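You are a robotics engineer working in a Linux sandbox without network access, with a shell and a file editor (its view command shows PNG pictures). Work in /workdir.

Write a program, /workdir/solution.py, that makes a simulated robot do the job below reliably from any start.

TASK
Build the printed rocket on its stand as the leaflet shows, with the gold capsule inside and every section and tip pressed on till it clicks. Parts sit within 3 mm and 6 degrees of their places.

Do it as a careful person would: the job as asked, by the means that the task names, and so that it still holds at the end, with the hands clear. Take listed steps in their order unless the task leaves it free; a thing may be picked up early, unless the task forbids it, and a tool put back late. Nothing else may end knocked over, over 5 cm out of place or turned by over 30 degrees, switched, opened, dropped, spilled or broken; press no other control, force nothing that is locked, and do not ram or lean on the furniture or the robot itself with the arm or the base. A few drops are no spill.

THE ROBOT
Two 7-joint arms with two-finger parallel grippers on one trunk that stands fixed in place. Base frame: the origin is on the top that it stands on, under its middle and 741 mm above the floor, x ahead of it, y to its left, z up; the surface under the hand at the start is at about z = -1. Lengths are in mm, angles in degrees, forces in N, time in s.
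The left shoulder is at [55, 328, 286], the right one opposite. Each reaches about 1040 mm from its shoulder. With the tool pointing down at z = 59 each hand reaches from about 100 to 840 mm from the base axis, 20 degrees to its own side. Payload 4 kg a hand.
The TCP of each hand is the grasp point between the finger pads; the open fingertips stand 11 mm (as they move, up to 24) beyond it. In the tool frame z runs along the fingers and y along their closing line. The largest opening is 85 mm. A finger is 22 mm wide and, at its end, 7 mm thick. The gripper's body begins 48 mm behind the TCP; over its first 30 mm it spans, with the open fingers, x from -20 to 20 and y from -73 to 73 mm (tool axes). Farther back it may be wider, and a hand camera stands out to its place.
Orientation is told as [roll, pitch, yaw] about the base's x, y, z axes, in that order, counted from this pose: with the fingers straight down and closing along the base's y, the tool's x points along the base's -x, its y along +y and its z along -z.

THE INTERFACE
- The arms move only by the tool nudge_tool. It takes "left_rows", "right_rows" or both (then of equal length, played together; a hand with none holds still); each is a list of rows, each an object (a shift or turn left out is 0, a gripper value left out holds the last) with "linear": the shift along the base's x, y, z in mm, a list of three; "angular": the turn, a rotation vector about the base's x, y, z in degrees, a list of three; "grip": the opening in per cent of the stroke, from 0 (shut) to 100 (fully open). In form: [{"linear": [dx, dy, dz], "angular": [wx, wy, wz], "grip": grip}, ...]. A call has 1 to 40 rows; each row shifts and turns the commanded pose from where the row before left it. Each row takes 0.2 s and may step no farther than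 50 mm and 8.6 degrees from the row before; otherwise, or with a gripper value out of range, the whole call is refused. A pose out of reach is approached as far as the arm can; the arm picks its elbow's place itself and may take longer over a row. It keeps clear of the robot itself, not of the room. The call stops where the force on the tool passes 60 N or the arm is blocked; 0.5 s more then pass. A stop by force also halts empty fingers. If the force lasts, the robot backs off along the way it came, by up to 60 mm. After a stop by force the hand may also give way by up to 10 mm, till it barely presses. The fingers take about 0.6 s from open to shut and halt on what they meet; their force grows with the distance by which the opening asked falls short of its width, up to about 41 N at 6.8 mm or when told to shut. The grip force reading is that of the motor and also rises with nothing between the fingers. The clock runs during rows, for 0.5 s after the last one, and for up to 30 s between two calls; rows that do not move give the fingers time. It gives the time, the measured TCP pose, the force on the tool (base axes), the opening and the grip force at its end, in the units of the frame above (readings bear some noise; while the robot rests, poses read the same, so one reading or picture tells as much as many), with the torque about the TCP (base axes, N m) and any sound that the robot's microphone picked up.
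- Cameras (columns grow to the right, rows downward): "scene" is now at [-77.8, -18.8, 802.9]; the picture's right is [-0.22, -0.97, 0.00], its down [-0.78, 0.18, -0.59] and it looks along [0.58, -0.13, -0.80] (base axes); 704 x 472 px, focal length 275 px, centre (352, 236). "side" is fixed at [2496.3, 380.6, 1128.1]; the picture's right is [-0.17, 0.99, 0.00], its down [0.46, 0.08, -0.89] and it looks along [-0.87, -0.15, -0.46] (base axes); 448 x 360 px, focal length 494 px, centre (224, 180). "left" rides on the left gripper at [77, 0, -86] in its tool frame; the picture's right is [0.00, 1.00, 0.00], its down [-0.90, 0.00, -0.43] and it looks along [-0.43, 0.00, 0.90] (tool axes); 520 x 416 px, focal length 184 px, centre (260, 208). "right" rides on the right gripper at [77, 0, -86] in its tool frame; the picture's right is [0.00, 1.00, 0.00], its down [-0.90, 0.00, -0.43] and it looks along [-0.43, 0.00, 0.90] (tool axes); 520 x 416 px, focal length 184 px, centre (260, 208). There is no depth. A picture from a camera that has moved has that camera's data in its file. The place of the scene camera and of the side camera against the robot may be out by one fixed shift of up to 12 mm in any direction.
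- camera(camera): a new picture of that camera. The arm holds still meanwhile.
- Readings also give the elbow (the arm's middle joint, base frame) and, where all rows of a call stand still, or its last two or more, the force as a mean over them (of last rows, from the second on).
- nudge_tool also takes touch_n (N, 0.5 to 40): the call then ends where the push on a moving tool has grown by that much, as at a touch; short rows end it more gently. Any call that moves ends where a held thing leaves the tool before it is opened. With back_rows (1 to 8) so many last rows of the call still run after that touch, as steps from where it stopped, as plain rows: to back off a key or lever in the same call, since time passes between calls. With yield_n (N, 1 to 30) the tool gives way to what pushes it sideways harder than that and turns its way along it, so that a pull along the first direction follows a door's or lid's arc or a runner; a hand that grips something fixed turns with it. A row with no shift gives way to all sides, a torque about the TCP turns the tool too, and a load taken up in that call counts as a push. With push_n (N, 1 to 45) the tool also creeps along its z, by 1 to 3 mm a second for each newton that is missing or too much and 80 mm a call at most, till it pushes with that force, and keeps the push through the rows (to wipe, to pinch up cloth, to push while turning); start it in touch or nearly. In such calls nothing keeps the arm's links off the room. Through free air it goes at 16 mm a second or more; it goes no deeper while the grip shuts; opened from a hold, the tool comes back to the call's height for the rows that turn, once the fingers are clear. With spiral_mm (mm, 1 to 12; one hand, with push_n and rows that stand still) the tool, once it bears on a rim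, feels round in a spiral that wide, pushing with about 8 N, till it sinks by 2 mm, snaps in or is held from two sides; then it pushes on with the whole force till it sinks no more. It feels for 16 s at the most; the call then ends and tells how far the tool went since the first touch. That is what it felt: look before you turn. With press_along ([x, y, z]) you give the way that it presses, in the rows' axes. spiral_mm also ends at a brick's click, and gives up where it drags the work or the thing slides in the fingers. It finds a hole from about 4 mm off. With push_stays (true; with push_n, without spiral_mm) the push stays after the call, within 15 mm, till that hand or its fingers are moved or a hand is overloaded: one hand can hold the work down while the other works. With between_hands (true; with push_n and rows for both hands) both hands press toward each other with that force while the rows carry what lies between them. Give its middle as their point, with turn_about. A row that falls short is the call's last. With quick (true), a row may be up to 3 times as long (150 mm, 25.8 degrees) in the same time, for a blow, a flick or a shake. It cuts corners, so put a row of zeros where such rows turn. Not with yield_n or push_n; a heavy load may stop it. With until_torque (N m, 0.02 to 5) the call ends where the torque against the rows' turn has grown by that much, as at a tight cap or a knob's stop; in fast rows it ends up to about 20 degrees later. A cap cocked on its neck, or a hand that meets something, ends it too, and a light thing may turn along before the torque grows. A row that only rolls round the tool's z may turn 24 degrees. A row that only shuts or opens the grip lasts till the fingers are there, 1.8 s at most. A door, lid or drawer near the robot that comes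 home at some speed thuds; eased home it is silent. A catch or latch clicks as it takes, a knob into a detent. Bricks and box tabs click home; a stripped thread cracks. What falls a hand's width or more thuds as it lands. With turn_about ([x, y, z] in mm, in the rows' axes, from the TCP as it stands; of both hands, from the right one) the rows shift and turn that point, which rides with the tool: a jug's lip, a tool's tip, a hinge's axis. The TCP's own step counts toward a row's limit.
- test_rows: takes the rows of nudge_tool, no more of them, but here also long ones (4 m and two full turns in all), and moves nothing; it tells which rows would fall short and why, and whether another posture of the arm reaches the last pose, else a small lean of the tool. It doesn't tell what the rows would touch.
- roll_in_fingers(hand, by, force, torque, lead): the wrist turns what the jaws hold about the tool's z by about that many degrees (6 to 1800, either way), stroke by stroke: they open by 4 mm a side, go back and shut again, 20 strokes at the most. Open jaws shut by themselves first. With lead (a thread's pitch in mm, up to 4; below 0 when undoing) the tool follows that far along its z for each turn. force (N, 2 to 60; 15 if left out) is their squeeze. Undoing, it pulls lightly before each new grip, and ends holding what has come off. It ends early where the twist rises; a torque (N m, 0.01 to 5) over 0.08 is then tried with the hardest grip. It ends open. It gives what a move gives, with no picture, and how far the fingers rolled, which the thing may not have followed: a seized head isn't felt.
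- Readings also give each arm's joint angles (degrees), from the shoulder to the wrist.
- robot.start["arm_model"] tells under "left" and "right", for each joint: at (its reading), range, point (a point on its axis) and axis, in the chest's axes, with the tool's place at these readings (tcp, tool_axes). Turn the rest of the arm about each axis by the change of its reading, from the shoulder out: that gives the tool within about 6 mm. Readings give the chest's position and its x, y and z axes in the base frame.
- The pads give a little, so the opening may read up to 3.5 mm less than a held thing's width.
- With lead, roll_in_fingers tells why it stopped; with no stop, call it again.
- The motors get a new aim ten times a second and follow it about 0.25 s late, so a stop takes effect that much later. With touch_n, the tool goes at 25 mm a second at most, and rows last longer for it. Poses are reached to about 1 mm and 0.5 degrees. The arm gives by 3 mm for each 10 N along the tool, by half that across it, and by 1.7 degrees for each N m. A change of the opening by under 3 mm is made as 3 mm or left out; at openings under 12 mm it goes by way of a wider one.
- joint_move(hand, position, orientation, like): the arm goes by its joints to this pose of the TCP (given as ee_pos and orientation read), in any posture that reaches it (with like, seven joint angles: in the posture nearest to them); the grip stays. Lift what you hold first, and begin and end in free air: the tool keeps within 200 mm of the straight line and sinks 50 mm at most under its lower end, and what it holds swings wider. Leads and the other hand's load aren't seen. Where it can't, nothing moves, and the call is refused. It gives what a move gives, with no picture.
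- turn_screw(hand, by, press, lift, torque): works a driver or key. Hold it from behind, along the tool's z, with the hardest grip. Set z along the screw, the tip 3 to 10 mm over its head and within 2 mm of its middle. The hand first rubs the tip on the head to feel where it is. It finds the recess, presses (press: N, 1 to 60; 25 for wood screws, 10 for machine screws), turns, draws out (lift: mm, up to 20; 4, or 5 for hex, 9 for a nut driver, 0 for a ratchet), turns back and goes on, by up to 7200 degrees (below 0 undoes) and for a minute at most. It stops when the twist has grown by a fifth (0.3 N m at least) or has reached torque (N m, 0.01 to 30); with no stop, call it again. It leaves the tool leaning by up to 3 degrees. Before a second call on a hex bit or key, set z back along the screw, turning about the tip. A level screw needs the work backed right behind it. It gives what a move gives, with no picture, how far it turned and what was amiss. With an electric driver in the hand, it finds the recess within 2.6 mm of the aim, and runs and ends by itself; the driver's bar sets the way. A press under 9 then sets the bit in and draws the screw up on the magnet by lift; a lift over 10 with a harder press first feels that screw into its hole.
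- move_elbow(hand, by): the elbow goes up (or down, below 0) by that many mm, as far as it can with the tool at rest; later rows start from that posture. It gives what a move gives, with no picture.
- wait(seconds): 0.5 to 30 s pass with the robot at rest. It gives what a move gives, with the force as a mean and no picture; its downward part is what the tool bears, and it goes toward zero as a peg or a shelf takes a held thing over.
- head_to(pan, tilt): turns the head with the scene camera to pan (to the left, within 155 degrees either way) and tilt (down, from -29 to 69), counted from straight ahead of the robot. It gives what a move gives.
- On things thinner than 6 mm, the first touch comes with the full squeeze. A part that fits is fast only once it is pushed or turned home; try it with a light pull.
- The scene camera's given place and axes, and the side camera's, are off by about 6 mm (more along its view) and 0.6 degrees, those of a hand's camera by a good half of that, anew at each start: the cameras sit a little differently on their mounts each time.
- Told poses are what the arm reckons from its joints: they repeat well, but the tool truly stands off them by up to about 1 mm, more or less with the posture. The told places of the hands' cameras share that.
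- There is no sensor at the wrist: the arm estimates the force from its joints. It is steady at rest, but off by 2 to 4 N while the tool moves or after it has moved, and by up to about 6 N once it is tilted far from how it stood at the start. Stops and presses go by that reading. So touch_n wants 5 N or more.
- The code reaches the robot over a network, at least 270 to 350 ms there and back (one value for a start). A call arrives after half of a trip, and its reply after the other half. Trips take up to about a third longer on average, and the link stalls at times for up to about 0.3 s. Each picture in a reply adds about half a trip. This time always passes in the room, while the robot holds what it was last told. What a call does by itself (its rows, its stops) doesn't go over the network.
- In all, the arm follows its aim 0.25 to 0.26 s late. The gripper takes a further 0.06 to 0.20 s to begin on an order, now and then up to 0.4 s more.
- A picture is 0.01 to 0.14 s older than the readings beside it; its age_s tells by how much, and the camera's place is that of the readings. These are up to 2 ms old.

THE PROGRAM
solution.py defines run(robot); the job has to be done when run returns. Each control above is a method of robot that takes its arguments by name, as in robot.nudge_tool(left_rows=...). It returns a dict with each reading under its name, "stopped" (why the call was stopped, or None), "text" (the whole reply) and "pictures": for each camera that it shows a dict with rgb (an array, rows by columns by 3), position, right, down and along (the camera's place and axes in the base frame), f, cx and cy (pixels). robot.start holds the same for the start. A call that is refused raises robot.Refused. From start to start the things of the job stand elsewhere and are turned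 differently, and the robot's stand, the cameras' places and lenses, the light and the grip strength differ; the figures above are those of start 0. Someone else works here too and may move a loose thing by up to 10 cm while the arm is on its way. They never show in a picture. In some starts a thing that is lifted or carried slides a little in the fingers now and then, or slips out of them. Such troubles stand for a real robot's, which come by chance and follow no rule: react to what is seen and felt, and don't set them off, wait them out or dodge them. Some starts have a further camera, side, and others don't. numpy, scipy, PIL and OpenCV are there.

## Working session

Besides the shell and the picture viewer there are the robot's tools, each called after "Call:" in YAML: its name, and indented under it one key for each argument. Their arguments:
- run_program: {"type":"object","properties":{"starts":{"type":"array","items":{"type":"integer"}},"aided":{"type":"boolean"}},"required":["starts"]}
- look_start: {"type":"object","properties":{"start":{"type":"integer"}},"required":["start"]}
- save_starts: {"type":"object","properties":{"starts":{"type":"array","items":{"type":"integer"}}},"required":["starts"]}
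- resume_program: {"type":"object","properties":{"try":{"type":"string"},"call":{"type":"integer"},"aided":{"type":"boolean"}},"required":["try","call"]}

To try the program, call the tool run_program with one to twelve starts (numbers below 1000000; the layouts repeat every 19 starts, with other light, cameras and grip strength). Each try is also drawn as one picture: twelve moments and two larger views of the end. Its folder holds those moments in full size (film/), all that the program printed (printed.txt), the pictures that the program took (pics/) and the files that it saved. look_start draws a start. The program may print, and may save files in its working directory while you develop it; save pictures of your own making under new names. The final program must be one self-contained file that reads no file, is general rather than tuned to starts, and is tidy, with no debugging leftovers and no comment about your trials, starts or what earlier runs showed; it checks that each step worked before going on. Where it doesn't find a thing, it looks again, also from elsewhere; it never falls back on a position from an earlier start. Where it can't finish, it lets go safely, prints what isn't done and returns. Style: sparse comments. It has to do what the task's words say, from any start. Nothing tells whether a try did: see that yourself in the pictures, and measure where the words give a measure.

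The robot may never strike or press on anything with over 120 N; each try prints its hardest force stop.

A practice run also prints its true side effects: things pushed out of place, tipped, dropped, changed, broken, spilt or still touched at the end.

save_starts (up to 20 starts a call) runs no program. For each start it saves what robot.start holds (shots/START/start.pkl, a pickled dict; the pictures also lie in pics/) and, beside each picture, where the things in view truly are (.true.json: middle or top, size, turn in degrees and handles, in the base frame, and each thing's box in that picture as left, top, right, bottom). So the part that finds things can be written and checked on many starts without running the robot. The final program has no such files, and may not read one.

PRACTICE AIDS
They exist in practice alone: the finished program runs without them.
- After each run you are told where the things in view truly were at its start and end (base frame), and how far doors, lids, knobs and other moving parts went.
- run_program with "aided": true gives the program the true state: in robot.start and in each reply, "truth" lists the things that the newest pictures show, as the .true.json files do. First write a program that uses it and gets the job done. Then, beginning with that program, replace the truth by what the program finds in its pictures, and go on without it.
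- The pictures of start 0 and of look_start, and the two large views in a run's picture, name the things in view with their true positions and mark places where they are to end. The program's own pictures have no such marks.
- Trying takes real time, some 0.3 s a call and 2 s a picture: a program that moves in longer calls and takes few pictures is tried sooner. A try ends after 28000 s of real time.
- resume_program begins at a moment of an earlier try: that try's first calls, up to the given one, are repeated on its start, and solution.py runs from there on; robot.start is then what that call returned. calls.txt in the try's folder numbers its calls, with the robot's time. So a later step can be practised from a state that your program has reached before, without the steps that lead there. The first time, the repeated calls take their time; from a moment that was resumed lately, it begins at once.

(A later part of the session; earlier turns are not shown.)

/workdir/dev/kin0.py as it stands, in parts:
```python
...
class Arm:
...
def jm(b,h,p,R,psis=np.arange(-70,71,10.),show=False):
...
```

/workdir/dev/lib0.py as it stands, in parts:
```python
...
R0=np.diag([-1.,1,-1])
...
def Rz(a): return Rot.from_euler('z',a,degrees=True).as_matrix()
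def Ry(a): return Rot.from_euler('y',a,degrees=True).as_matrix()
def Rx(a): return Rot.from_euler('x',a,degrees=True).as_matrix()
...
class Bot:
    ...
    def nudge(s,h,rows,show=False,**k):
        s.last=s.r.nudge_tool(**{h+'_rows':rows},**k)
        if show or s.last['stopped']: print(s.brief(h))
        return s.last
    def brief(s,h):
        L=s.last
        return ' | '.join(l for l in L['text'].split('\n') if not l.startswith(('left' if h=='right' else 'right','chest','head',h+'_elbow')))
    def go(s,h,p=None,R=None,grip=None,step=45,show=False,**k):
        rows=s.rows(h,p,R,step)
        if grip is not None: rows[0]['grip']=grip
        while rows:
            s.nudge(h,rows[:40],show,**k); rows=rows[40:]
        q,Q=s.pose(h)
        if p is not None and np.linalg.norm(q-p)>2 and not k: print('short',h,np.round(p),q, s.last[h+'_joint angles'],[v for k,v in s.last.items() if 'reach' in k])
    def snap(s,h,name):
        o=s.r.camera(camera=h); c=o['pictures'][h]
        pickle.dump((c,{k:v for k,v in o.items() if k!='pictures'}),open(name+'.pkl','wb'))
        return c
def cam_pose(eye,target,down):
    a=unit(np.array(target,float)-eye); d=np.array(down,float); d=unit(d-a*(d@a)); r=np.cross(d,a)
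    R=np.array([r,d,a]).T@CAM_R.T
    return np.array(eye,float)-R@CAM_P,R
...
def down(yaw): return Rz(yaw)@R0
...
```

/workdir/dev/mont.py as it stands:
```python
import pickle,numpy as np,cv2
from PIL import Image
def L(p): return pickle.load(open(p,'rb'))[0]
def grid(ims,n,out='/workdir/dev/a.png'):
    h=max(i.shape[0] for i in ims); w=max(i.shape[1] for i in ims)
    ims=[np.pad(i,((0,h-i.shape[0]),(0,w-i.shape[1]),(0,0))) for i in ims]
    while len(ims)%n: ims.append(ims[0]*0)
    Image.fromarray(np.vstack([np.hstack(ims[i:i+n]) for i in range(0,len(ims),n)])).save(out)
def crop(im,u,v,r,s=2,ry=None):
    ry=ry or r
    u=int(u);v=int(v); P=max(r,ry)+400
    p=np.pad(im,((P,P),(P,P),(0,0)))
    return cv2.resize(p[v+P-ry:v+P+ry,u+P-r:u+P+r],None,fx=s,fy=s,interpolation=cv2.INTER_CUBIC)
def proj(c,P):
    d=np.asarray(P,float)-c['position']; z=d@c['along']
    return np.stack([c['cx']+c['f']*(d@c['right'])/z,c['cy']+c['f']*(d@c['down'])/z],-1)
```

View /workdir/dev/a.png

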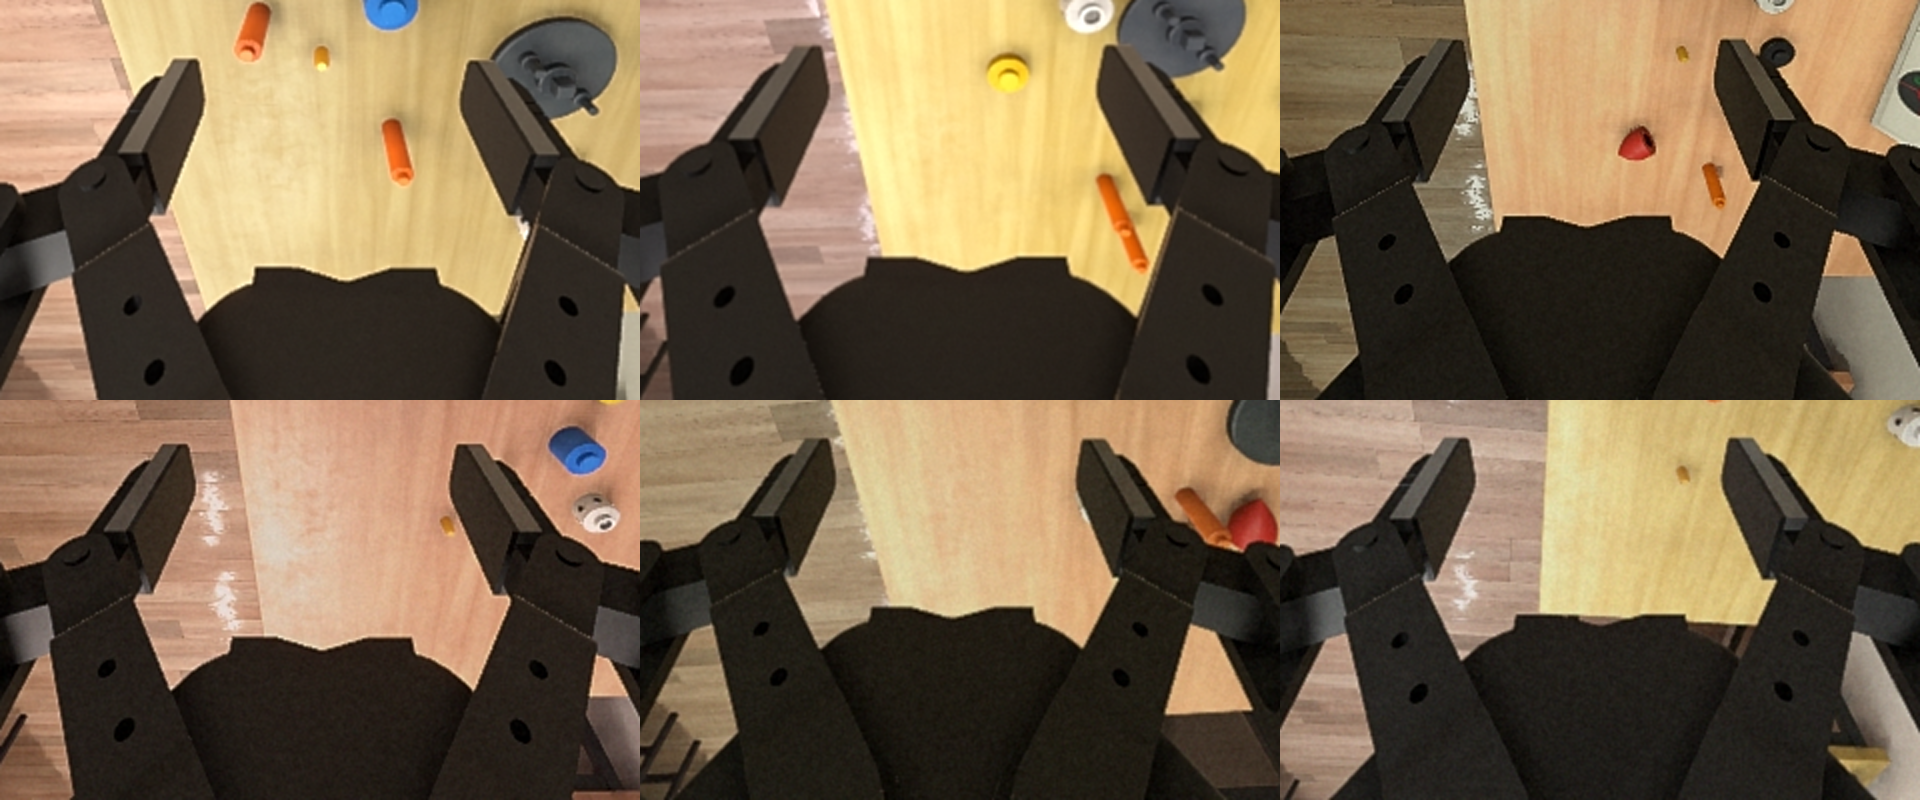

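```bash
cd /workdir/dev; mkdir -p src; cat > src/a_base.py <<'E'
"""Builds the model rocket on its stand. Lengths are in mm, angles in degrees, forces in N."""
import warnings

import cv2
import numpy as np
from scipy import ndimage
from scipy.spatial import ConvexHull, cKDTree
from scipy.spatial.transform import Rotation

warnings.filterwarnings("ignore", message="Gimbal lock")

X, Y, Z = np.eye(3)
HANDS = ("right", "left")
TOOL_DOWN = np.diag([-1.0, 1.0, -1.0])


class Failed(Exception):
    """A step that could not be done."""


def unit(v):
    v = np.asarray(v, float)
    return v / np.maximum(np.linalg.norm(v, axis=-1, keepdims=True), 1e-12)


def norm(v):
    return np.linalg.norm(v, axis=-1)


def wrap(angle, period=360.0):
    return (angle + period / 2) % period - period / 2


def rot(axis, degrees):
    x, y, z = axis
    k = np.array([[0, -z, y], [z, 0, -x], [-y, x, 0.0]])
    a = np.radians(degrees)[..., None, None]
    return np.eye(3) + np.sin(a) * k + (1 - np.cos(a)) * (k @ k)


def from_rotvec(v):
    return Rotation.from_rotvec(v, degrees=True).as_matrix()


def to_rotvec(R):
    return Rotation.from_matrix(R).as_rotvec(degrees=True)


def angle_between(a, b):
    return np.degrees(np.arccos(np.clip(np.sum(unit(a) * unit(b), -1), -1, 1)))


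def heading(v):
    return np.degrees(np.arctan2(v[1], v[0]))


def pose(p=(0, 0, 0), R=np.eye(3)):
    T = np.eye(4)
    T[:3, :3], T[:3, 3] = R, p
    return T


def inv(T):
    return pose(-T[:3, :3].T @ T[:3, 3], T[:3, :3].T)


def apply(T, points):
    return np.asarray(points, float) @ T[:3, :3].T + T[:3, 3]


def shifted(T, d):
    return pose(T[:3, 3] + d, T[:3, :3])


def turned(axis, degrees):
    return pose(R=rot(axis, degrees))
E
cat > src/b_shape.py <<'E'


# ---------------------------------------------------------------- shapes

def box(x, y, z):
    return [(a, b, c) for a in x for b in y for c in z]


def segment(a, b, spacing=1.5):
    a, b = np.array(a, float), np.array(b, float)
    n = max(2, int(norm(b - a) / spacing + 0.37))
    t = np.linspace(0, 1, 2 * n + 1)[1::2, None]
    return a + t * (b - a), np.tile(unit(b - a), (n, 1))


def ring(r, z, x=0.0, y=0.0):
    a = np.linspace(0, 2 * np.pi, int(np.clip(3 * r + 0.37, 20, 120)), endpoint=False)
    c, s = np.cos(a), np.sin(a)
    return np.stack([x + r * c, y + r * s, z + 0 * a], 1), np.stack([-s, c, 0 * a], 1)


class Shape:
    """A union of lathed bodies (x, y, [(radius, height), ...]) and convex blocks, with further drawn edges."""

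    def __init__(self, lathes=(), blocks=(), marks=()):
        self.lathes = [(np.array([x, y, 0.0]), np.array(p, float)) for x, y, p in lathes]
        self.hulls = [ConvexHull(np.array(b, float)) for b in blocks]
        edges, self.pieces, self.flanks = list(marks), [h.points for h in self.hulls], []
        for c, p in self.lathes:
            way = unit(np.diff(np.vstack([(0, p[0, 1]), p, (0, p[-1, 1])]), axis=0))
            edges += [ring(r, z, *c[:2]) for (r, z), a, b in zip(p, way, way[1:]) if a @ b < 0.9 and r > 2]
            steps = [i + 1 for i in range(len(p) - 1) if p[i, 1] == p[i + 1, 1]]
            for part in np.split(p, steps):
                self.pieces.append(np.vstack([ring(1, 0)[0] * r + c + z * Z for r, z in part]))
                self.pieces[-1] = np.vstack([self.pieces[-1]] + [ring(r, z, *c[:2])[0] for r, z in part if r > 8])
                for a, b in zip(part, part[1:]):
                    if b[1] - a[1] > 1.6:
                        q, t = segment((a[0], 0, a[1]), (b[0], 0, b[1]))
                        self.flanks.append(np.column_stack([np.tile(c[:2], (len(q), 1)), q[:, ::2], t[:, 0] / t[:, 2]]))
        for h in self.hulls:
            for i, (tri, near) in enumerate(zip(h.simplices, h.neighbors)):
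                edges += [segment(*h.points[np.delete(tri, k)]) for k, j in enumerate(near)
                          if j > i and h.equations[i, :3] @ h.equations[j, :3] < 0.95]
        self.points, self.tangents = (np.vstack(e) for e in zip(*edges))
        self.planes = [np.unique(h.equations.round(5), axis=0) for h in self.hulls]
        self.corners = np.vstack(self.pieces)
        self.low, self.high = self.corners.min(0), self.corners.max(0)
        self.middle, self.radius = (self.low + self.high) / 2, norm(self.high - self.low) / 2

    def edges(self, eye):
        """Edge points and their tangents, with the outline of the round flanks as seen from eye."""
        points, tangents = [self.points], [self.tangents]
        if self.flanks:
            x, y, r, z, slope = np.vstack(self.flanks).T
            c = (r + slope * (eye[2] - z)) / np.maximum(np.hypot(eye[0] - x, eye[1] - y), 1e-6)
            for side in (1, -1):
                a = np.arctan2(eye[1] - y, eye[0] - x) + side * np.arccos(np.clip(c, -1, 1))
                points.append(np.stack([x + r * np.cos(a), y + r * np.sin(a), z], 1)[abs(c) < 1])
                tangents.append(unit(np.stack([slope * np.cos(a), slope * np.sin(a), 1 + 0 * a], 1))[abs(c) < 1])
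        return np.vstack(points), np.vstack(tangents)

    def inside(self, q, depth):
        hit = np.zeros(len(q), bool)
        for c, p in self.lathes:
            r = np.minimum(*(np.interp(q[:, 2] + d, p[:, 1], p[:, 0], 0, 0) for d in (depth, -depth)))
            hit |= np.hypot(q[:, 0] - c[0], q[:, 1] - c[1]) < r - depth
        for e in self.planes:
            hit |= (q @ e[:, :3].T + e[:, 3]).max(1) < -depth
        return hit

    def hides(self, points, eye, depth=0.25):
        way = unit(eye - points)
        with np.errstate(divide="ignore", invalid="ignore"):
            t = np.sort([(self.low + min(depth, 0) - points) / way, (self.high - min(depth, 0) - points) / way], 0)
        a, b = np.maximum(np.nanmax(t[0], 1), 0.8), np.minimum(np.nanmin(t[1], 1), norm(eye - points))
        hidden = a < b
        t = a[hidden, None] + (b - a)[hidden, None] * np.linspace(0, 1, 28) ** 1.6
        q = points[hidden, None] + way[hidden, None] * t[..., None]
        hidden[hidden] = self.inside(q.reshape(-1, 3), depth).reshape(t.shape).any(1)
        return hidden
E
cat > src/d_fit.py <<'E'


# ---------------------------------------------------------------- fitting shapes to pictures

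class Body:
    """A shape at a pose, in the base frame or, while a hand holds it, in that tool's frame."""

    def __init__(self, kind, T, hand=None):
        self.kind, self.T, self.hand = kind, T, hand
        self.shape = SHAPES[kind] if isinstance(kind, str) else kind
        self.score = 0.0

    @property
    def p(self):
        return self.T[:3, 3]

    @property
    def axis(self):
        return self.T[:3, 2]

    def moved(self, T):
        return Body(self.kind, T, self.hand)


class View:
    def __init__(self, hand, picture, tool, opening):
        self.hand, self.tool, self.opening = hand, tool, opening
        self.f, self.centre = picture["f"], np.array([picture["cx"], picture["cy"]]) - 0.5
        self.rgb = np.ascontiguousarray(picture["rgb"], np.uint8)
        self.size = np.array(self.rgb.shape[1::-1])
        self.drift = np.zeros(3)

    def pixels(self, q):
        return self.centre + self.f * q[..., :2] / np.maximum(q[..., 2:], 1e-3)

    def sample(self, image, uv):
        uv = uv.astype(np.float32)
        return cv2.remap(image, uv[..., 0], uv[..., 1], cv2.INTER_CUBIC, borderMode=cv2.BORDER_REPLICATE)


class Sight:
    """The hand cameras' true mounts and the parts' common scale, and the fits that use and refine them."""

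    def __init__(self, mounts):
        self.mounts, self.scale = dict(mounts), 1.0

    def camera(self, view):
        return shifted(view.tool @ self.mounts[view.hand], view.drift)

    def project(self, view, points):
        return view.pixels(apply(inv(self.camera(view)), points))

    def size_of(self, body):
        return self.scale if isinstance(body.kind, str) else 1.0

    def to_camera(self, view, body):
        """The matrix that takes the shape's own points into the camera's frame."""
        M = inv(self.mounts[view.hand] if body.hand else self.camera(view)) @ body.T
        M[:3, :3] *= self.size_of(body)
        return M

    def mask(self, view, bodies, zoom=1, origin=(0, 0), size=None):
        image = np.zeros((view.size if size is None else size)[::-1] * zoom, np.uint8)
        for body in bodies:
            M = self.to_camera(view, body)
            for piece in body.shape.pieces:
                q = apply(M, piece)
                if (q[:, 2] > 5).all():
                    uv = (view.pixels(q) - origin + 0.5) * zoom - 0.5
                    cv2.fillConvexPoly(image, cv2.convexHull(np.int32(np.clip(uv, -2e4, 2e4) * 16)), 1, shift=4)
        return image

    def visible_edges(self, view, body, others):
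        """Visible edge points (shape frame), their picture normals and which of them lie on the outline."""
        M = self.to_camera(view, body)
        eye = np.linalg.inv(M)[:3, 3]
        points, tangents = body.shape.edges(eye)
        q = apply(M, points)
        uv = view.pixels(q)
        along = view.pixels(q + tangents @ M[:3, :3].T * 0.1) - uv
        keep = (q[:, 2] > 10) & (uv > 4).all(1) & (uv < view.size - 5).all(1) & (norm(along) > 0.02 * view.f / q[:, 2])
        keep[keep] = ~body.shape.hides(points[keep], eye)
        for other in others:
            if other is not body and keep.any() and other.hand in (None, view.hand):
                N = np.linalg.inv(self.to_camera(view, other))
                keep[keep] = ~other.shape.hides(apply(N, q[keep]), N[:3, 3], -1.2 if other.hand != body.hand or
                                                not isinstance(other.kind, str) else 0.25)
        points, uv, normals = points[keep], uv[keep], unit(along[keep]) @ np.array([[0, 1], [-1, 0]])
        if len(points) < 3:
            return points[:0], normals[:0], np.zeros(0, bool)
        origin = np.floor(uv.min(0)) - 3
        mask = self.mask(view, [body], 4, origin, np.int32(uv.max(0) - origin + 4))
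        plus, minus = (mask[tuple(np.int32((uv + d * normals - origin + 0.5) * 4).T[::-1])] for d in (0.6, -0.6))
        normals[plus > minus] *= -1
        outline = plus != minus
        pairs = cKDTree(uv).query_pairs(3.0, output_type="ndarray")
        i, j = np.vstack([pairs, pairs[:, ::-1]]).T
        gap = abs(np.sum((uv[j] - uv[i]) * normals[i], 1))
        crowded = np.zeros(len(uv), bool)
        crowded[i[(abs(np.sum(normals[i] * normals[j], 1)) > 0.9) & (gap < 2.2) & outline[j]]] = True
        keep = outline | ~crowded
        return points[keep], normals[keep], outline[keep]

    def match(self, view, body, edges, reach):
        """Finds each edge in the picture along its normal; gives the pixels found and their weights."""
        points, normals, outline = edges
        uv = view.pixels(apply(self.to_camera(view, body), points))
        steps = np.arange(-reach - 1.5, reach + 1.6, 0.5)
        line = uv[:, None] + steps[:, None] * normals[:, None]
        side = (normals @ np.array([[0, 1], [-1, 0]]))[:, None]
        image = view.rgb.astype(np.float32)
        profile = sum(view.sample(image, line + k * side) for k in (-0.9, 0, 0.9)) / 3
        change = (profile[:, 2:] - profile[:, :-2]) @ CONTRAST.T
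        strength = ndimage.gaussian_filter1d(change, 0.8, axis=1)
        strength = norm(strength)
        a, b, c = strength[:, :-2], strength[:, 1:-1], strength[:, 2:]
        at = steps[2:-2] + 0.25 * np.clip((a - c) / np.minimum(a - 2 * b + c, -1e-6), -1, 1)
        best = np.argmax(np.where((b >= a) & (b > c), b * np.exp(-0.5 * (at / (0.8 * reach)) ** 2), 0), 1)
        rows = np.arange(len(uv))
        peak = np.where((b >= a) & (b > c), b, 0)[rows, best]
        weight = peak ** 2 / (peak ** 2 + 9.0 ** 2) * np.where(outline, 1.0, 0.5)
        return uv + at[rows, best, None] * normals, weight

    def fit(self, pairs, slack, others=(), reaches=(5, 3, 2, 1.5, 1.5), camera=None, scale=0.0, drift=0.0):
        """Moves bodies onto their edges in the (view, body) pairs.

        slack gives each free body's prior spread: three shifts and three turns along the axes of its frame.
        camera (six spreads), scale and drift free the mount, the parts' scale and each view's own place.
        """
        views = list(dict.fromkeys(v for v, _ in pairs))
        spreads = {**slack, **{v: [drift] * 3 for v in views if drift}, "scale": [scale], "swell": [0.15]}
        if camera is not None:
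            spreads["camera"] = camera
        ends = np.cumsum([len(s) for s in spreads.values()])
        slot = {key: slice(e - len(s), e) for (key, s), e in zip(spreads.items(), ends)}
        prior = 1 / np.maximum(np.concatenate(list(spreads.values())), 1e-5) ** 2
        total = np.zeros(len(prior))
        for reach in reaches:
            found = []
            for view, body in pairs:
                edges = self.visible_edges(view, body, [*others, Body(gripper(view.opening), np.eye(4), view.hand)])
                if len(edges[0]):
                    found.append((view, body, edges, *self.match(view, body, edges, reach)))
            for _ in range(3):
                H, g, tally = np.diag(prior), -prior * total, {b: np.array([0, 1e-9]) for _, b in pairs}
                for view, body, (points, normals, outline), seen, weight in found:
                    M = self.to_camera(view, body)
                    q = apply(M, points)
                    miss = np.sum((seen - view.pixels(q)) * normals, 1) - total[slot["swell"]] * outline
                    pull = view.f / q[:, 2:] * np.column_stack([normals, -np.sum(normals * q[:, :2], 1) / q[:, 2]])
                    C = (self.mounts[view.hand] if body.hand else self.camera(view))[:3, :3]
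                    J = np.zeros((len(q), len(prior)))
                    if body in slack:
                        J[:, slot[body]] = np.hstack([pull @ C.T, np.radians(np.cross(q - M[:3, 3], pull) @ C.T)])
                    if camera is not None:
                        J[:, slot["camera"]] = -np.hstack([pull, np.radians(np.cross(q, pull))])
                    if drift and not body.hand:
                        J[:, slot[view]] = -pull @ C.T
                    if isinstance(body.kind, str):
                        J[:, slot["scale"]] = np.sum((q - M[:3, 3]) * pull, 1, keepdims=True) / self.scale
                    J[:, slot["swell"]] = outline[:, None]
                    w = weight / (1 + (miss / (0.3 * reach)) ** 2) ** 2
                    H += J.T @ (J * w[:, None]) / 0.6
                    g += J.T @ (w * miss) / 0.6
                    tally[body] += np.sum(weight * np.exp(-0.5 * (miss / 0.6) ** 2)), np.sum(np.where(outline, 1, 0.5))
                step = np.linalg.solve(H, g)
                total += step
                for key, s in slot.items():
                    if isinstance(key, Body):
                        key.T = pose(key.p + step[s][:3], from_rotvec(step[s][3:]) @ key.T[:3, :3])
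                    elif isinstance(key, View):
                        key.drift = key.drift + step[s]
                    elif key == "camera":
                        hand = views[0].hand
                        self.mounts[hand] = self.mounts[hand] @ pose(step[s][:3], from_rotvec(step[s][3:]))
                    elif key == "scale":
                        self.scale += step[s][0]
        for body, (good, count) in tally.items():
            body.score, body.seen = good / count, count
        self.swell, self.cov, self.slot, self.found = total[slot["swell"]][0], np.linalg.inv(H), slot, found
E
cat > geo.py <<'E'
# dev: parametric geometry
D=dict(
 R=22,peg=11.6,pegh=9,pch=1.0,ech=0.5,
 tail=49,collar=12,tank=35,cabin=25,cabhole=8.2,
 slot_n=2.8,slot_h=4.9,slot_r0=13.8,slot_r1=18.5,slot_z=6,
 b_r=11,b_h=61.5,b_peg=5.6,b_top=68.5,
 s_R=62,s_t=9,s_ch=1,s_boss=16,s_bz=19,s_sq=7.5,s_sqz=33,s_sqch=1.5,s_pin=40,s_pinb=8.5,s_pinbz=19,s_pinr=4.6,s_pinz=38,s_pin2=40,s_pinz2=38,
 f_t=2.1,f_T=4.2,f_d=3.8,f_L=46.5,f_H=43.5,f_x=22,f_z=20,
 c_r=7.2,c_h=16,c_top=3.8,c_H=24,
 n_H=56,n_z=14,n_hole=12,n0=22,n1=21.5,n2=19.6,n3=16.5,n4=12.3,n5=7.2,n6=1.2,
 t_H=27,t_z=7,t_hole=6,t0=11,t1=10.7,t2=9.8,t3=8.2,t4=6.1,t5=3.6,t6=0.8,
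 p_x=11,p_t=6.5,p_l=37.5,p_e=0,p_w=0,
)
def build(D):
    d=type('D',(),D)
    def sec(h,marks=(),R=d.R,peg=d.peg,ph=d.pegh,e=d.ech): return Shape([(0,0,[(R-e,0),(R,e),(R,h-e),(R-e,h),(peg,h),(peg,h+ph-d.pch),(peg-d.pch,h+ph)])],marks=marks)
    slots=[]
    rim=np.sqrt(d.R**2-d.slot_n**2)
    for k in range(4):
        Rk=rot(Z,90*k)
        for sg in(1,-1):
            pts=[Rk@(x,sg*y,z) for x,y,z in [(rim,0,d.slot_z),(rim,d.slot_n,d.slot_z),(rim,d.slot_n,d.tail),(d.slot_r1,d.slot_n,d.tail),(d.slot_r1,d.slot_h,d.tail),(d.slot_r0,d.slot_h,d.tail),(d.slot_r0,0,d.tail)]]
            slots+=[segment(a,b,1.2) for a,b in zip(pts,pts[1:])]
    S={}
    S['tail']=sec(d.tail,slots,e=0.01);S['collar']=S['band']=sec(d.collar);S['tank']=sec(d.tank);S['cabin']=sec(d.cabin,[ring(d.cabhole,d.cabin+d.pegh)])
    S['booster']=sec(d.b_h,R=d.b_r,peg=d.b_peg,ph=d.b_top-d.b_h)
    S['capsule']=Shape([(0,0,[(d.c_r-.8,0),(d.c_r,.8),(d.c_r,d.c_h),(d.c_top,d.c_H)])])
    for nm,k in(('nose','n'),('tip','t')):
        H,z=D[k+'_H'],D[k+'_z']
        S[nm]=Shape([(0,0,[(D[k+'0'],0)]+[(D[k+str(i)],z+(H-z)*i/6) for i in range(7)])],marks=[ring(D[k+'_hole'],0)])
    pin=lambda r,z:(r/2**.5,r/2**.5,[(d.s_pinb,d.s_t),(d.s_pinb,d.s_pinbz),(d.s_pinr,d.s_pinbz),(d.s_pinr,z)])
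    q,c=d.s_sq,d.s_sqch
    S['stand']=Shape([(0,0,[(d.s_R,0),(d.s_R,d.s_t-d.s_ch),(d.s_R-d.s_ch,d.s_t),(d.s_boss,d.s_t),(d.s_boss,d.s_bz)]),pin(d.s_pin,d.s_pinz),pin(-d.s_pin2,d.s_pinz2)],
        [box((-q,q),(-q,q),(d.s_bz,d.s_sqz-c))+box((c-q,q-c),(c-q,q-c),(d.s_sqz,))])
    S['fin']=Shape(blocks=[box((0,d.f_d),(-d.f_T,d.f_T),(0,d.f_H)),[(x,y,z) for y in(-d.f_t,d.f_t) for x,z in[(d.f_d,0),(d.f_L,0),(d.f_L,d.f_z),(d.f_x,d.f_H),(d.f_d,d.f_H)]]])
    return S
SHAPES=build(D)
CONTRAST=np.array([[.3,.5,.2],[.8,-.8,0],[.35,.35,-.7]])
def fingertip(w): return np.sqrt(57.15**2-(w/2-5.4)**2)-32.5
import functools
@functools.lru_cache(None)
def _grip(w):
    e=fingertip(w);B=[]
    for sg in(1,-1):
        y=lambda *a:[sg*(w/2+k) for k in a]
        B.append(box((-11,11),y(0,7),(e-38,e))+box((-9,9),y(13),(e-38,e-6)))
        B.append(box((-14,14),y(3,27),(e-50,e-38))+box((-20,20),(sg*8,sg*68),(-85,-75)))
    B.append(box((-38,38),(-38,38),(-130,-75))+box((-18,18),(-30,30),(-48,)))
    return Shape(blocks=B)
def gripper(w): return _grip(round(w))
E
cat > vz.py <<'E'
import pickle,sys
for f in ['a_base','b_shape']: exec(open(f'/workdir/dev/src/{f}.py').read())
exec(open('/workdir/dev/geo.py').read());exec(open('/workdir/dev/src/d_fit.py').read())
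from mont import grid,crop,L
np.set_printoptions(precision=2,suppress=True,linewidth=170)
CAM_R=np.array([[0,1,0],[-0.9026,0,-0.4305],[-0.4305,0,0.9026]]).T
CAM_R=from_rotvec(to_rotvec(CAM_R))
NOM={'left':pose((77.8,.15,-86.5),CAM_R),'right':pose((75.5,.2,-86.3),CAM_R)}
def mkview(c,hand,opening=85):
    T=pose(c['position'],from_rotvec(to_rotvec(np.array([c['right'],c['down'],c['along']]).T)))
    return View(hand,c,T@inv(NOM[hand]),opening)
def overlay(S,view,bodies,others=(),size=480,pad=8,seen=True):
    E=[(b,S.visible_edges(view,b,[*others,Body(gripper(view.opening),np.eye(4),view.hand)])) for b in bodies]
    E=[(b,e) for b,e in E if len(e[0])]
    if not E: return cv2.resize(view.rgb,(size,size))
    uv=np.vstack([view.pixels(apply(S.to_camera(view,b),e[0])) for b,e in E]);ol=np.concatenate([e[2] for b,e in E])
    c=(uv.min(0)+uv.max(0))/2;r=np.ptp(uv,axis=0).max()/2+pad;k=size/2/r
    im=cv2.warpAffine(view.rgb,np.array([[k,0,size/2-k*c[0]],[0,k,size/2-k*c[1]]]),(size,size),flags=cv2.INTER_CUBIC)
    for p,o in zip((uv-c)*k+size/2,ol): cv2.circle(im,tuple(np.int32(p*16)),18,(0,255,0) if o else (0,255,255),-1,cv2.LINE_AA,4)
    return im
E
cat > t.py <<'E'
exec(open('vz.py').read())
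S=Sight(NOM);S.scale=1.064
V=[mkview(L(f'../runs/003_start15/stand_{k}.pkl'),'right') for k in range(4)]+[mkview(L(f'../runs/003_start15/{k}.pkl'),'right',w) for k,w in [('collar_c',46),('nosecone_c',60),('boostert_c',0),('booster_c',23)]]
b=Body('stand',pose((244,84,-7.7),rot(Z,-116)))
import time;t=time.time()
S.fit([(v,b) for v in V],{b:[3,3,3,0,0,5]},reaches=(8,6,4,3,2,1.5),camera=[4,4,4,.5,.5,.5],drift=.3);print(time.time()-t)
print(b.p,heading(b.T[:3,0]),b.score,S.mounts['right'][:3,3],to_rotvec(S.mounts['right'][:3,:3]@CAM_R.T),S.swell,[v.drift for v in V])
grid([overlay(S,v,[b]) for v in V],4)
E
python3 t.py
```

```text
0.5357584953308105
[243.89  83.53  -3.02] -115.88385752337356 0.5546957125971017 [ 70.58  -1.29 -78.24] [ 0.07  0.31 -0.01] 0.061173756982001615 [array([ 0.27, -0.13, -0.19]), array([ 0.16,  0.14, -0.08]), array([-0.11, -0.1 , -0.14]), array([-0.34, -0.04,  0.22]), array([-0.06,  0.02,  0.01]), array([ 0.09, -0.06, -0.03]), array([-0.02,  0.04,  0.03]), array([-0.  ,  0.14,  0.14])]
```

View /workdir/dev/a.png

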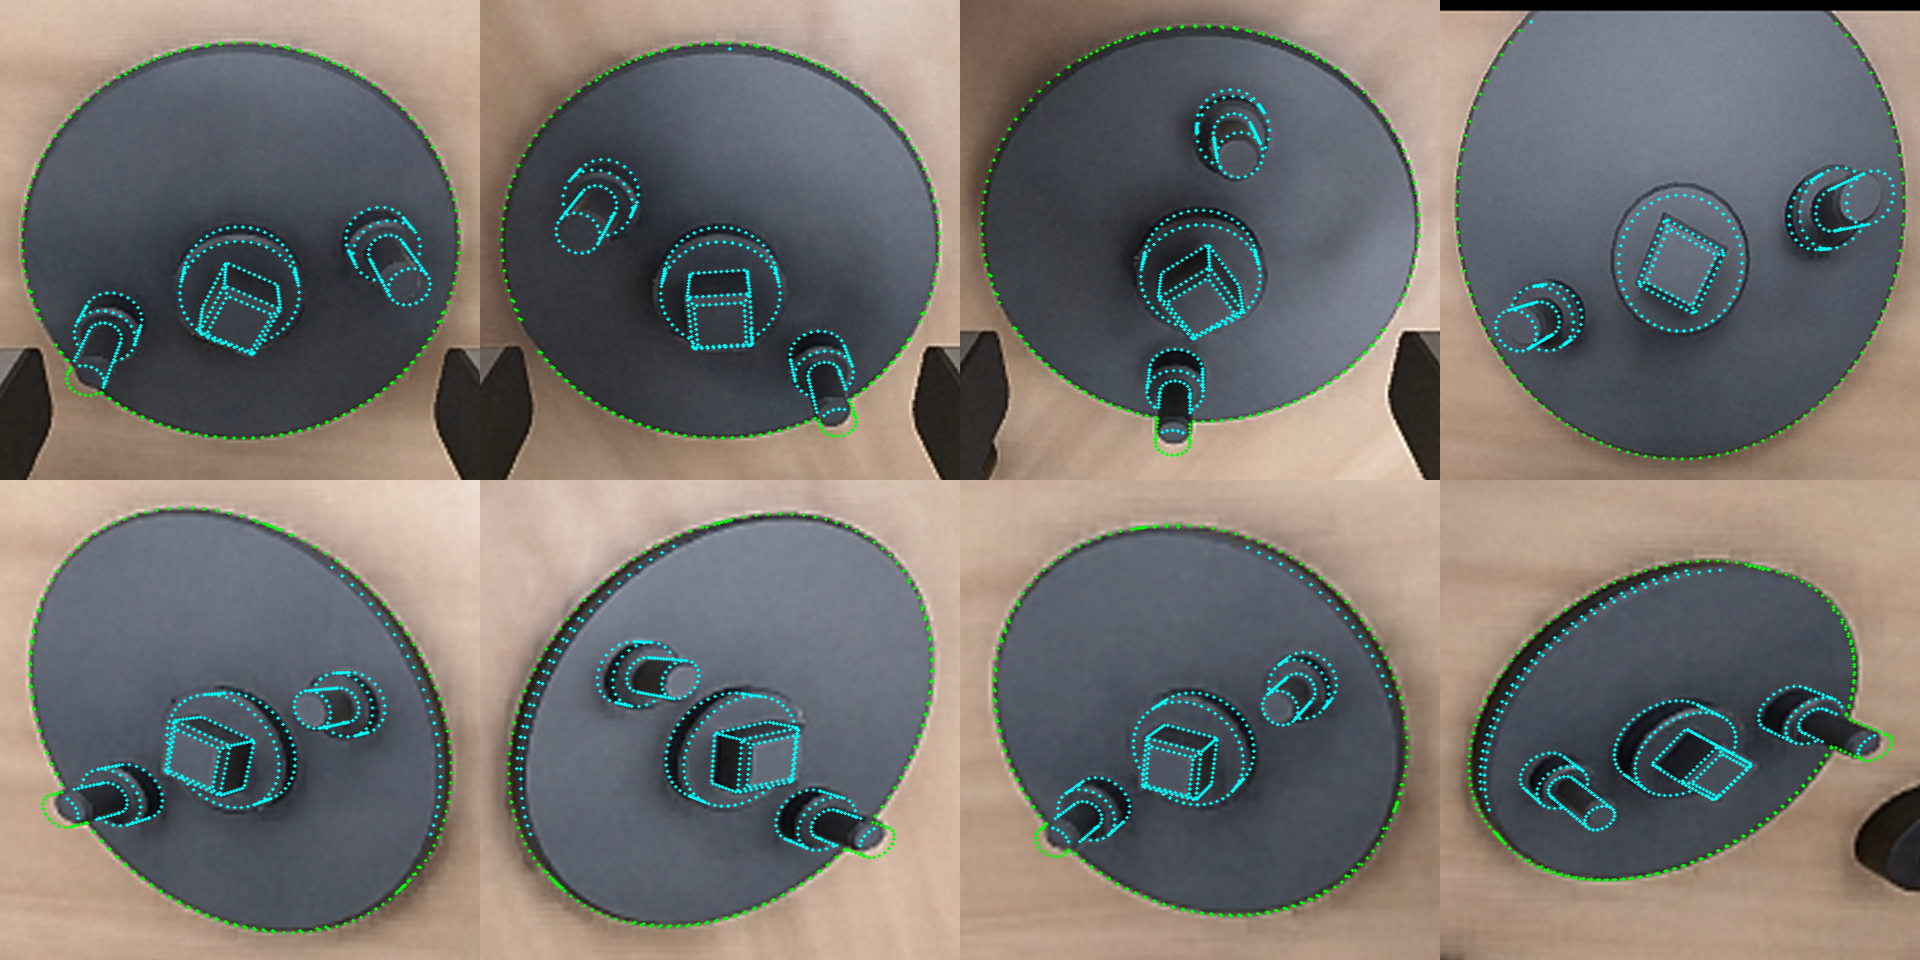

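```bash
cd /workdir/dev; python3 - <<'E'
import re
s=open('lib0.py').read()
s=s.replace("pickle.dump((c,{k:v for k,v in o.items() if k!='pictures'}),","pickle.dump((c,{k:v for k,v in s.last.items() if k!='pictures'}),")
open('lib0.py','w').write(s)
E
cat > e3.py <<'E'
def run(robot):
    np.set_printoptions(precision=1,suppress=True,linewidth=150)
    b=Bot(robot);b.arm={h:Arm(robot.start['arm_model'][h],np.array(robot.start['chest position'])) for h in('left','right')}
    T=robot.start['truth']
    get=lambda n,i=0:np.array([t for t in T if t['name']==n][i]['centre'])
    jm(b,'left',[330,560,330],down(0))
    c=get('rocket stand');k=0
    jm(b,'right',[c[0],c[1],120],down(0))
    for yaw,tilt,ax in [(0,0,0),(0,25,0),(0,-30,0),(0,25,1),(0,-25,1),(-60,0,0),(-120,0,0),(-180,0,0),(-180,-25,0),(-180,25,1),(-240,0,0)]:
        R=Rz(yaw)@(Rx(tilt) if ax else Ry(tilt))@R0
        p=np.array([c[0],c[1],20])-R@[30,0,65 if tilt else 50]
        p[2]=max(p[2],70)
        b.go('right',p,R);b.snap('right',f'st{k}');k+=1
    b.go('right',[c[0],c[1],120],down(-120));b.go('right',[c[0],c[1],120],down(0))
    b.go('right',[470,-60,120],down(0),grip=0)
    b.go('right',[470,-60,30],down(0));b.snap('right','closed')
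    b.nudge('right',[{'linear':[0,0,-1]}]*25,touch_n=5,show=True)
    b.last=robot.wait(seconds=.5);print(b.brief('right'))
    b.nudge('right',[{'linear':[0,0,-2]}],show=True)
    b.nudge('right',[{'linear':[0,0,-2]}],show=True)
    b.nudge('right',[{'linear':[0,0,-2]}],show=True)
    b.nudge('right',[{'linear':[0,0,20]}],show=True)
    b.nudge('right',[{'grip':100}]);b.snap('right','open')
    b.nudge('right',[{'linear':[0,0,-1]}]*39,touch_n=5,show=True)
    b.go('right',[470,-60,150],down(0))
    jm(b,'right',[400,-400,200],down(0))
    c=get('booster tip',1);k=0
    jm(b,'left',[c[0],c[1],120],down(0))
    for yaw,tilt,off,z in [(0,0,70,25),(0,-25,70,50),(-60,0,70,25),(-90,0,30,25),(-90,20,30,40)]:
        R=Rz(yaw)@Ry(tilt)@R0
        p=np.array([c[0],c[1],z])+Rz(yaw)@[off,0,0]
        b.go('left',[p[0],p[1],80],R);b.go('left',p,R);b.snap('left',f'tip{k}');k+=1;b.go('left',[p[0],p[1],80],R)
    for k,e in enumerate([[300,150,200],[280,0,200],[280,0,350]]):
        p,R=cam_pose(np.array(e,float),[0,0,80],[0,0,-1]);
        if jm(b,'left',p,R): b.snap('left',f'mast{k}')
E
cat lib0.py kin0.py e3.py > ../solution.py
```

```text
(no output)
```

Call:
run_program:
  starts: [15]
  aided: true

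```text
start 15: the program ran to its end; ended at 119 s after 68 calls; force stops 0; side effects: none; picture: runs/005_start15/film.png
truly, at the start (base frame, mm): rocket stand middle [244.0, 84.0, 13.0], turned -116.0 degrees; tail section middle [443.0, 204.0, 23.0], turned -166.0 degrees; fin middle [298.0, 297.0, 20.0], turned -96.0 degrees; fin middle [334.0, 293.0, 20.0], turned -96.0 degrees; fin middle [371.0, 290.0, 20.0], turned -96.0 degrees; fin middle [408.0, 286.0, 20.0], turned -96.0 degrees; capsule middle [344.0, -119.0, 5.0], turned 10.0 degrees; booster middle [429.0, -171.0, 29.0], turned -48.0 degrees; booster middle [203.0, -130.0, 29.0], turned -148.0 degrees; collar middle [289.0, 214.0, 4.0], turned -174.0 degrees; tank section middle [131.0, -169.0, 16.0], turned -22.0 degrees; band middle [124.0, -57.0, 4.0], turned 43.0 degrees; cabin section middle [358.0, -218.0, 10.0], turned 136.0 degrees; nose cone middle [378.0, 22.0, 14.0], turned -128.0 degrees; booster tip middle [185.0, 392.0, 2.0], turned -16.0 degrees; booster tip middle [405.0, 393.0, 2.0], turned 69.0 degrees
truly, at the end (base frame, mm): rocket stand middle [181.0, -34.0, 13.0], turned -116.0 degrees; tail section middle [443.0, 204.0, 23.0], turned -166.0 degrees; fin middle [84.0, 84.0, 20.0], turned -87.0 degrees; fin middle [121.0, 85.0, 20.0], turned -87.0 degrees; fin middle [158.0, 88.0, 20.0], turned -87.0 degrees; fin middle [195.0, 83.0, 20.0], turned -88.0 degrees; capsule middle [344.0, -119.0, 5.0], turned 10.0 degrees; booster middle [429.0, -171.0, 29.0], turned -48.0 degrees; booster middle [203.0, -130.0, 29.0], turned -148.0 degrees; collar middle [237.0, 35.0, 4.0], turned -163.0 degrees; tank section middle [131.0, -169.0, 16.0], turned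 -22.0 degrees; band middle [102.0, -74.0, 4.0], turned 35.0 degrees; cabin section middle [358.0, -218.0, 10.0], turned 136.0 degrees; nose cone middle [378.0, 22.0, 14.0], turned -128.0 degrees; booster tip middle [185.0, 392.0, 2.0], turned -16.0 degrees; booster tip middle [405.0, 393.0, 2.0], turned 69.0 degrees
 -1.95, 0.45] | right_wrist_torque: [0.32, -0.06, 0.11] | right_opening: 0.0 | right_gripper_force: 30.6 | right_joint angles: [28.6, 46.5, -7.3, 97.0, 8.8, 37.1, 139.5]
clock: 54.5 | right_ee_pos: [470.5, -60.4, 16.2] | right_orientation: [0.0, 0.0, 0.1] | right_contact_force: [-0.6, -2.5, 4.2] | right_wrist_torque: [0.28, -0.06, 0.11] | right_opening: 0.0 | right_gripper_force: 31.4 | right_joint angles: [28.6, 46.5, -7.3, 97.0, 8.8, 37.1, 139.5] | right joints allow a turn about the tool's z of: [360.0, -80.0]
clock: 55.5 | right_ee_pos: [470.5, -60.4, 16.1] | right_orientation: [0.0, 0.0, 0.1] | right_contact_force: [-1.7, -3.3, 8.2] | right_wrist_torque: [0.26, -0.02, 0.1] | right_opening: 0.0 | right_gripper_force: 30.7 | right_joint angles: [28.5, 46.5, -7.3, 97.0, 8.8, 37.1, 139.4] | right joints allow a turn about the tool's z of: [360.0, -80.0]
clock: 56.6 | right_ee_pos: [470.5, -60.4, 16.1] | right_orientation: [-0.1, 0.0, 0.1] | right_contact_force: [-2.7, -4.1, 12.3] | right_wrist_torque: [0.24, 0.03, 0.1] | right_opening: 0.0 | right_gripper_force: 31.0 | right_joint angles: [28.5, 46.5, -7.3, 97.0, 8.9, 37.1, 139.4] | right joints allow a turn about the tool's z of: [360.0, -80.0]
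clock: 57.7 | right_ee_pos: [470.8, -60.6, 30.3] | right_orientation: [0.0, 0.0, 0.1] | right_contact_force: [0.8, -1.2, -0.3] | right_wrist_torque: [0.18, -0.01, -0.06] | right_opening: 0.0 | right_gripper_force: 31.1 | right_joint angles: [28.2, 45.1, -7.8, 96.6, 8.9, 38.9, 139.4] | right joints allow a turn about the tool's z of: [360.0, -80.0]
clock: 66.8 | right_ee_pos: [470.3, -60.9, 3.3] | right_orientation: [0.0, 0.0, 0.1] | right_contact_force: [0.6, -1.6, 0.5] | right_wrist_torque: [0.29, 0.04, 0.05] | right_opening: 85.1 | right_gripper_force: 0.4 | right_joint angles: [28.2, 48.0, -7.7, 97.2, 9.8, 35.5, 138.7] | right joints allow a turn about the tool's z of: [360.0, -80.0] | stopped in row 31 (right hand): the force on the tool changed by as much as was asked; the commanded pose now lies on the row's line, as far along as the tool got
refused left [216. 108. 132.] [ 40.  34.  40. 124.  -3.  31. -92.] [ -2.  75. -19. 100. 150. -92. -19.] it found no way there; nothing moved
refused left [216. 108. 132.] [ 40.  34.  40. 124.  -3.  31. -92.] [-14.  81. -37. 100. -19.  84. 145.] it found no way there; nothing moved
refused left [216. 108. 132.] [ 40.  34.  40. 124.  -3.  31. -92.] [-19.  85. -45. 100. -13.  82. 137.] it found no way there; nothing moved
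```

```bash
cd /workdir; cut -c1-260 runs/005_start15/printed.txt | grep -v '^clock'; tail -8 runs/005_start15/calls.txt; cd dev; python3 - <<'E'
from mont import *
import glob
fs=sorted(glob.glob('../runs/005_start15/film/*'))[-4:];print(fs)
ims=[np.array(Image.open(f).convert('RGB').resize((480,322))) for f in fs]
for k in ['tip0','tip2','mast1','mast2']:
    try: ims.append(L(f'../runs/005_start15/{k}.pkl')['rgb'][:322,20:500])
    except Exception as e: print(e)
grid(ims,4)
E
```

```text
refused left [216. 108. 132.] [ 40.  34.  40. 124.  -3.  31. -92.] [ -2.  75. -19. 100. 150. -92. -19.] it found no way there; nothing moved
refused left [216. 108. 132.] [ 40.  34.  40. 124.  -3.  31. -92.] [-14.  81. -37. 100. -19.  84. 145.] it found no way there; nothing moved
refused left [216. 108. 132.] [ 40.  34.  40. 124.  -3.  31. -92.] [-19.  85. -45. 100. -13.  82. 137.] it found no way there; nothing moved
58 99.2 s nudge_tool
59 100.2 s nudge_tool
60 100.5 s camera
61 101.8 s nudge_tool
62 115.3 s joint_move
63 115.6 s camera
64 118.1 s joint_move
65 118.4 s camera
['../runs/005_start15/film/08_85s.png', '../runs/005_start15/film/09_96s.png', '../runs/005_start15/film/10_102s.png', '../runs/005_start15/film/11_119s.png']
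```

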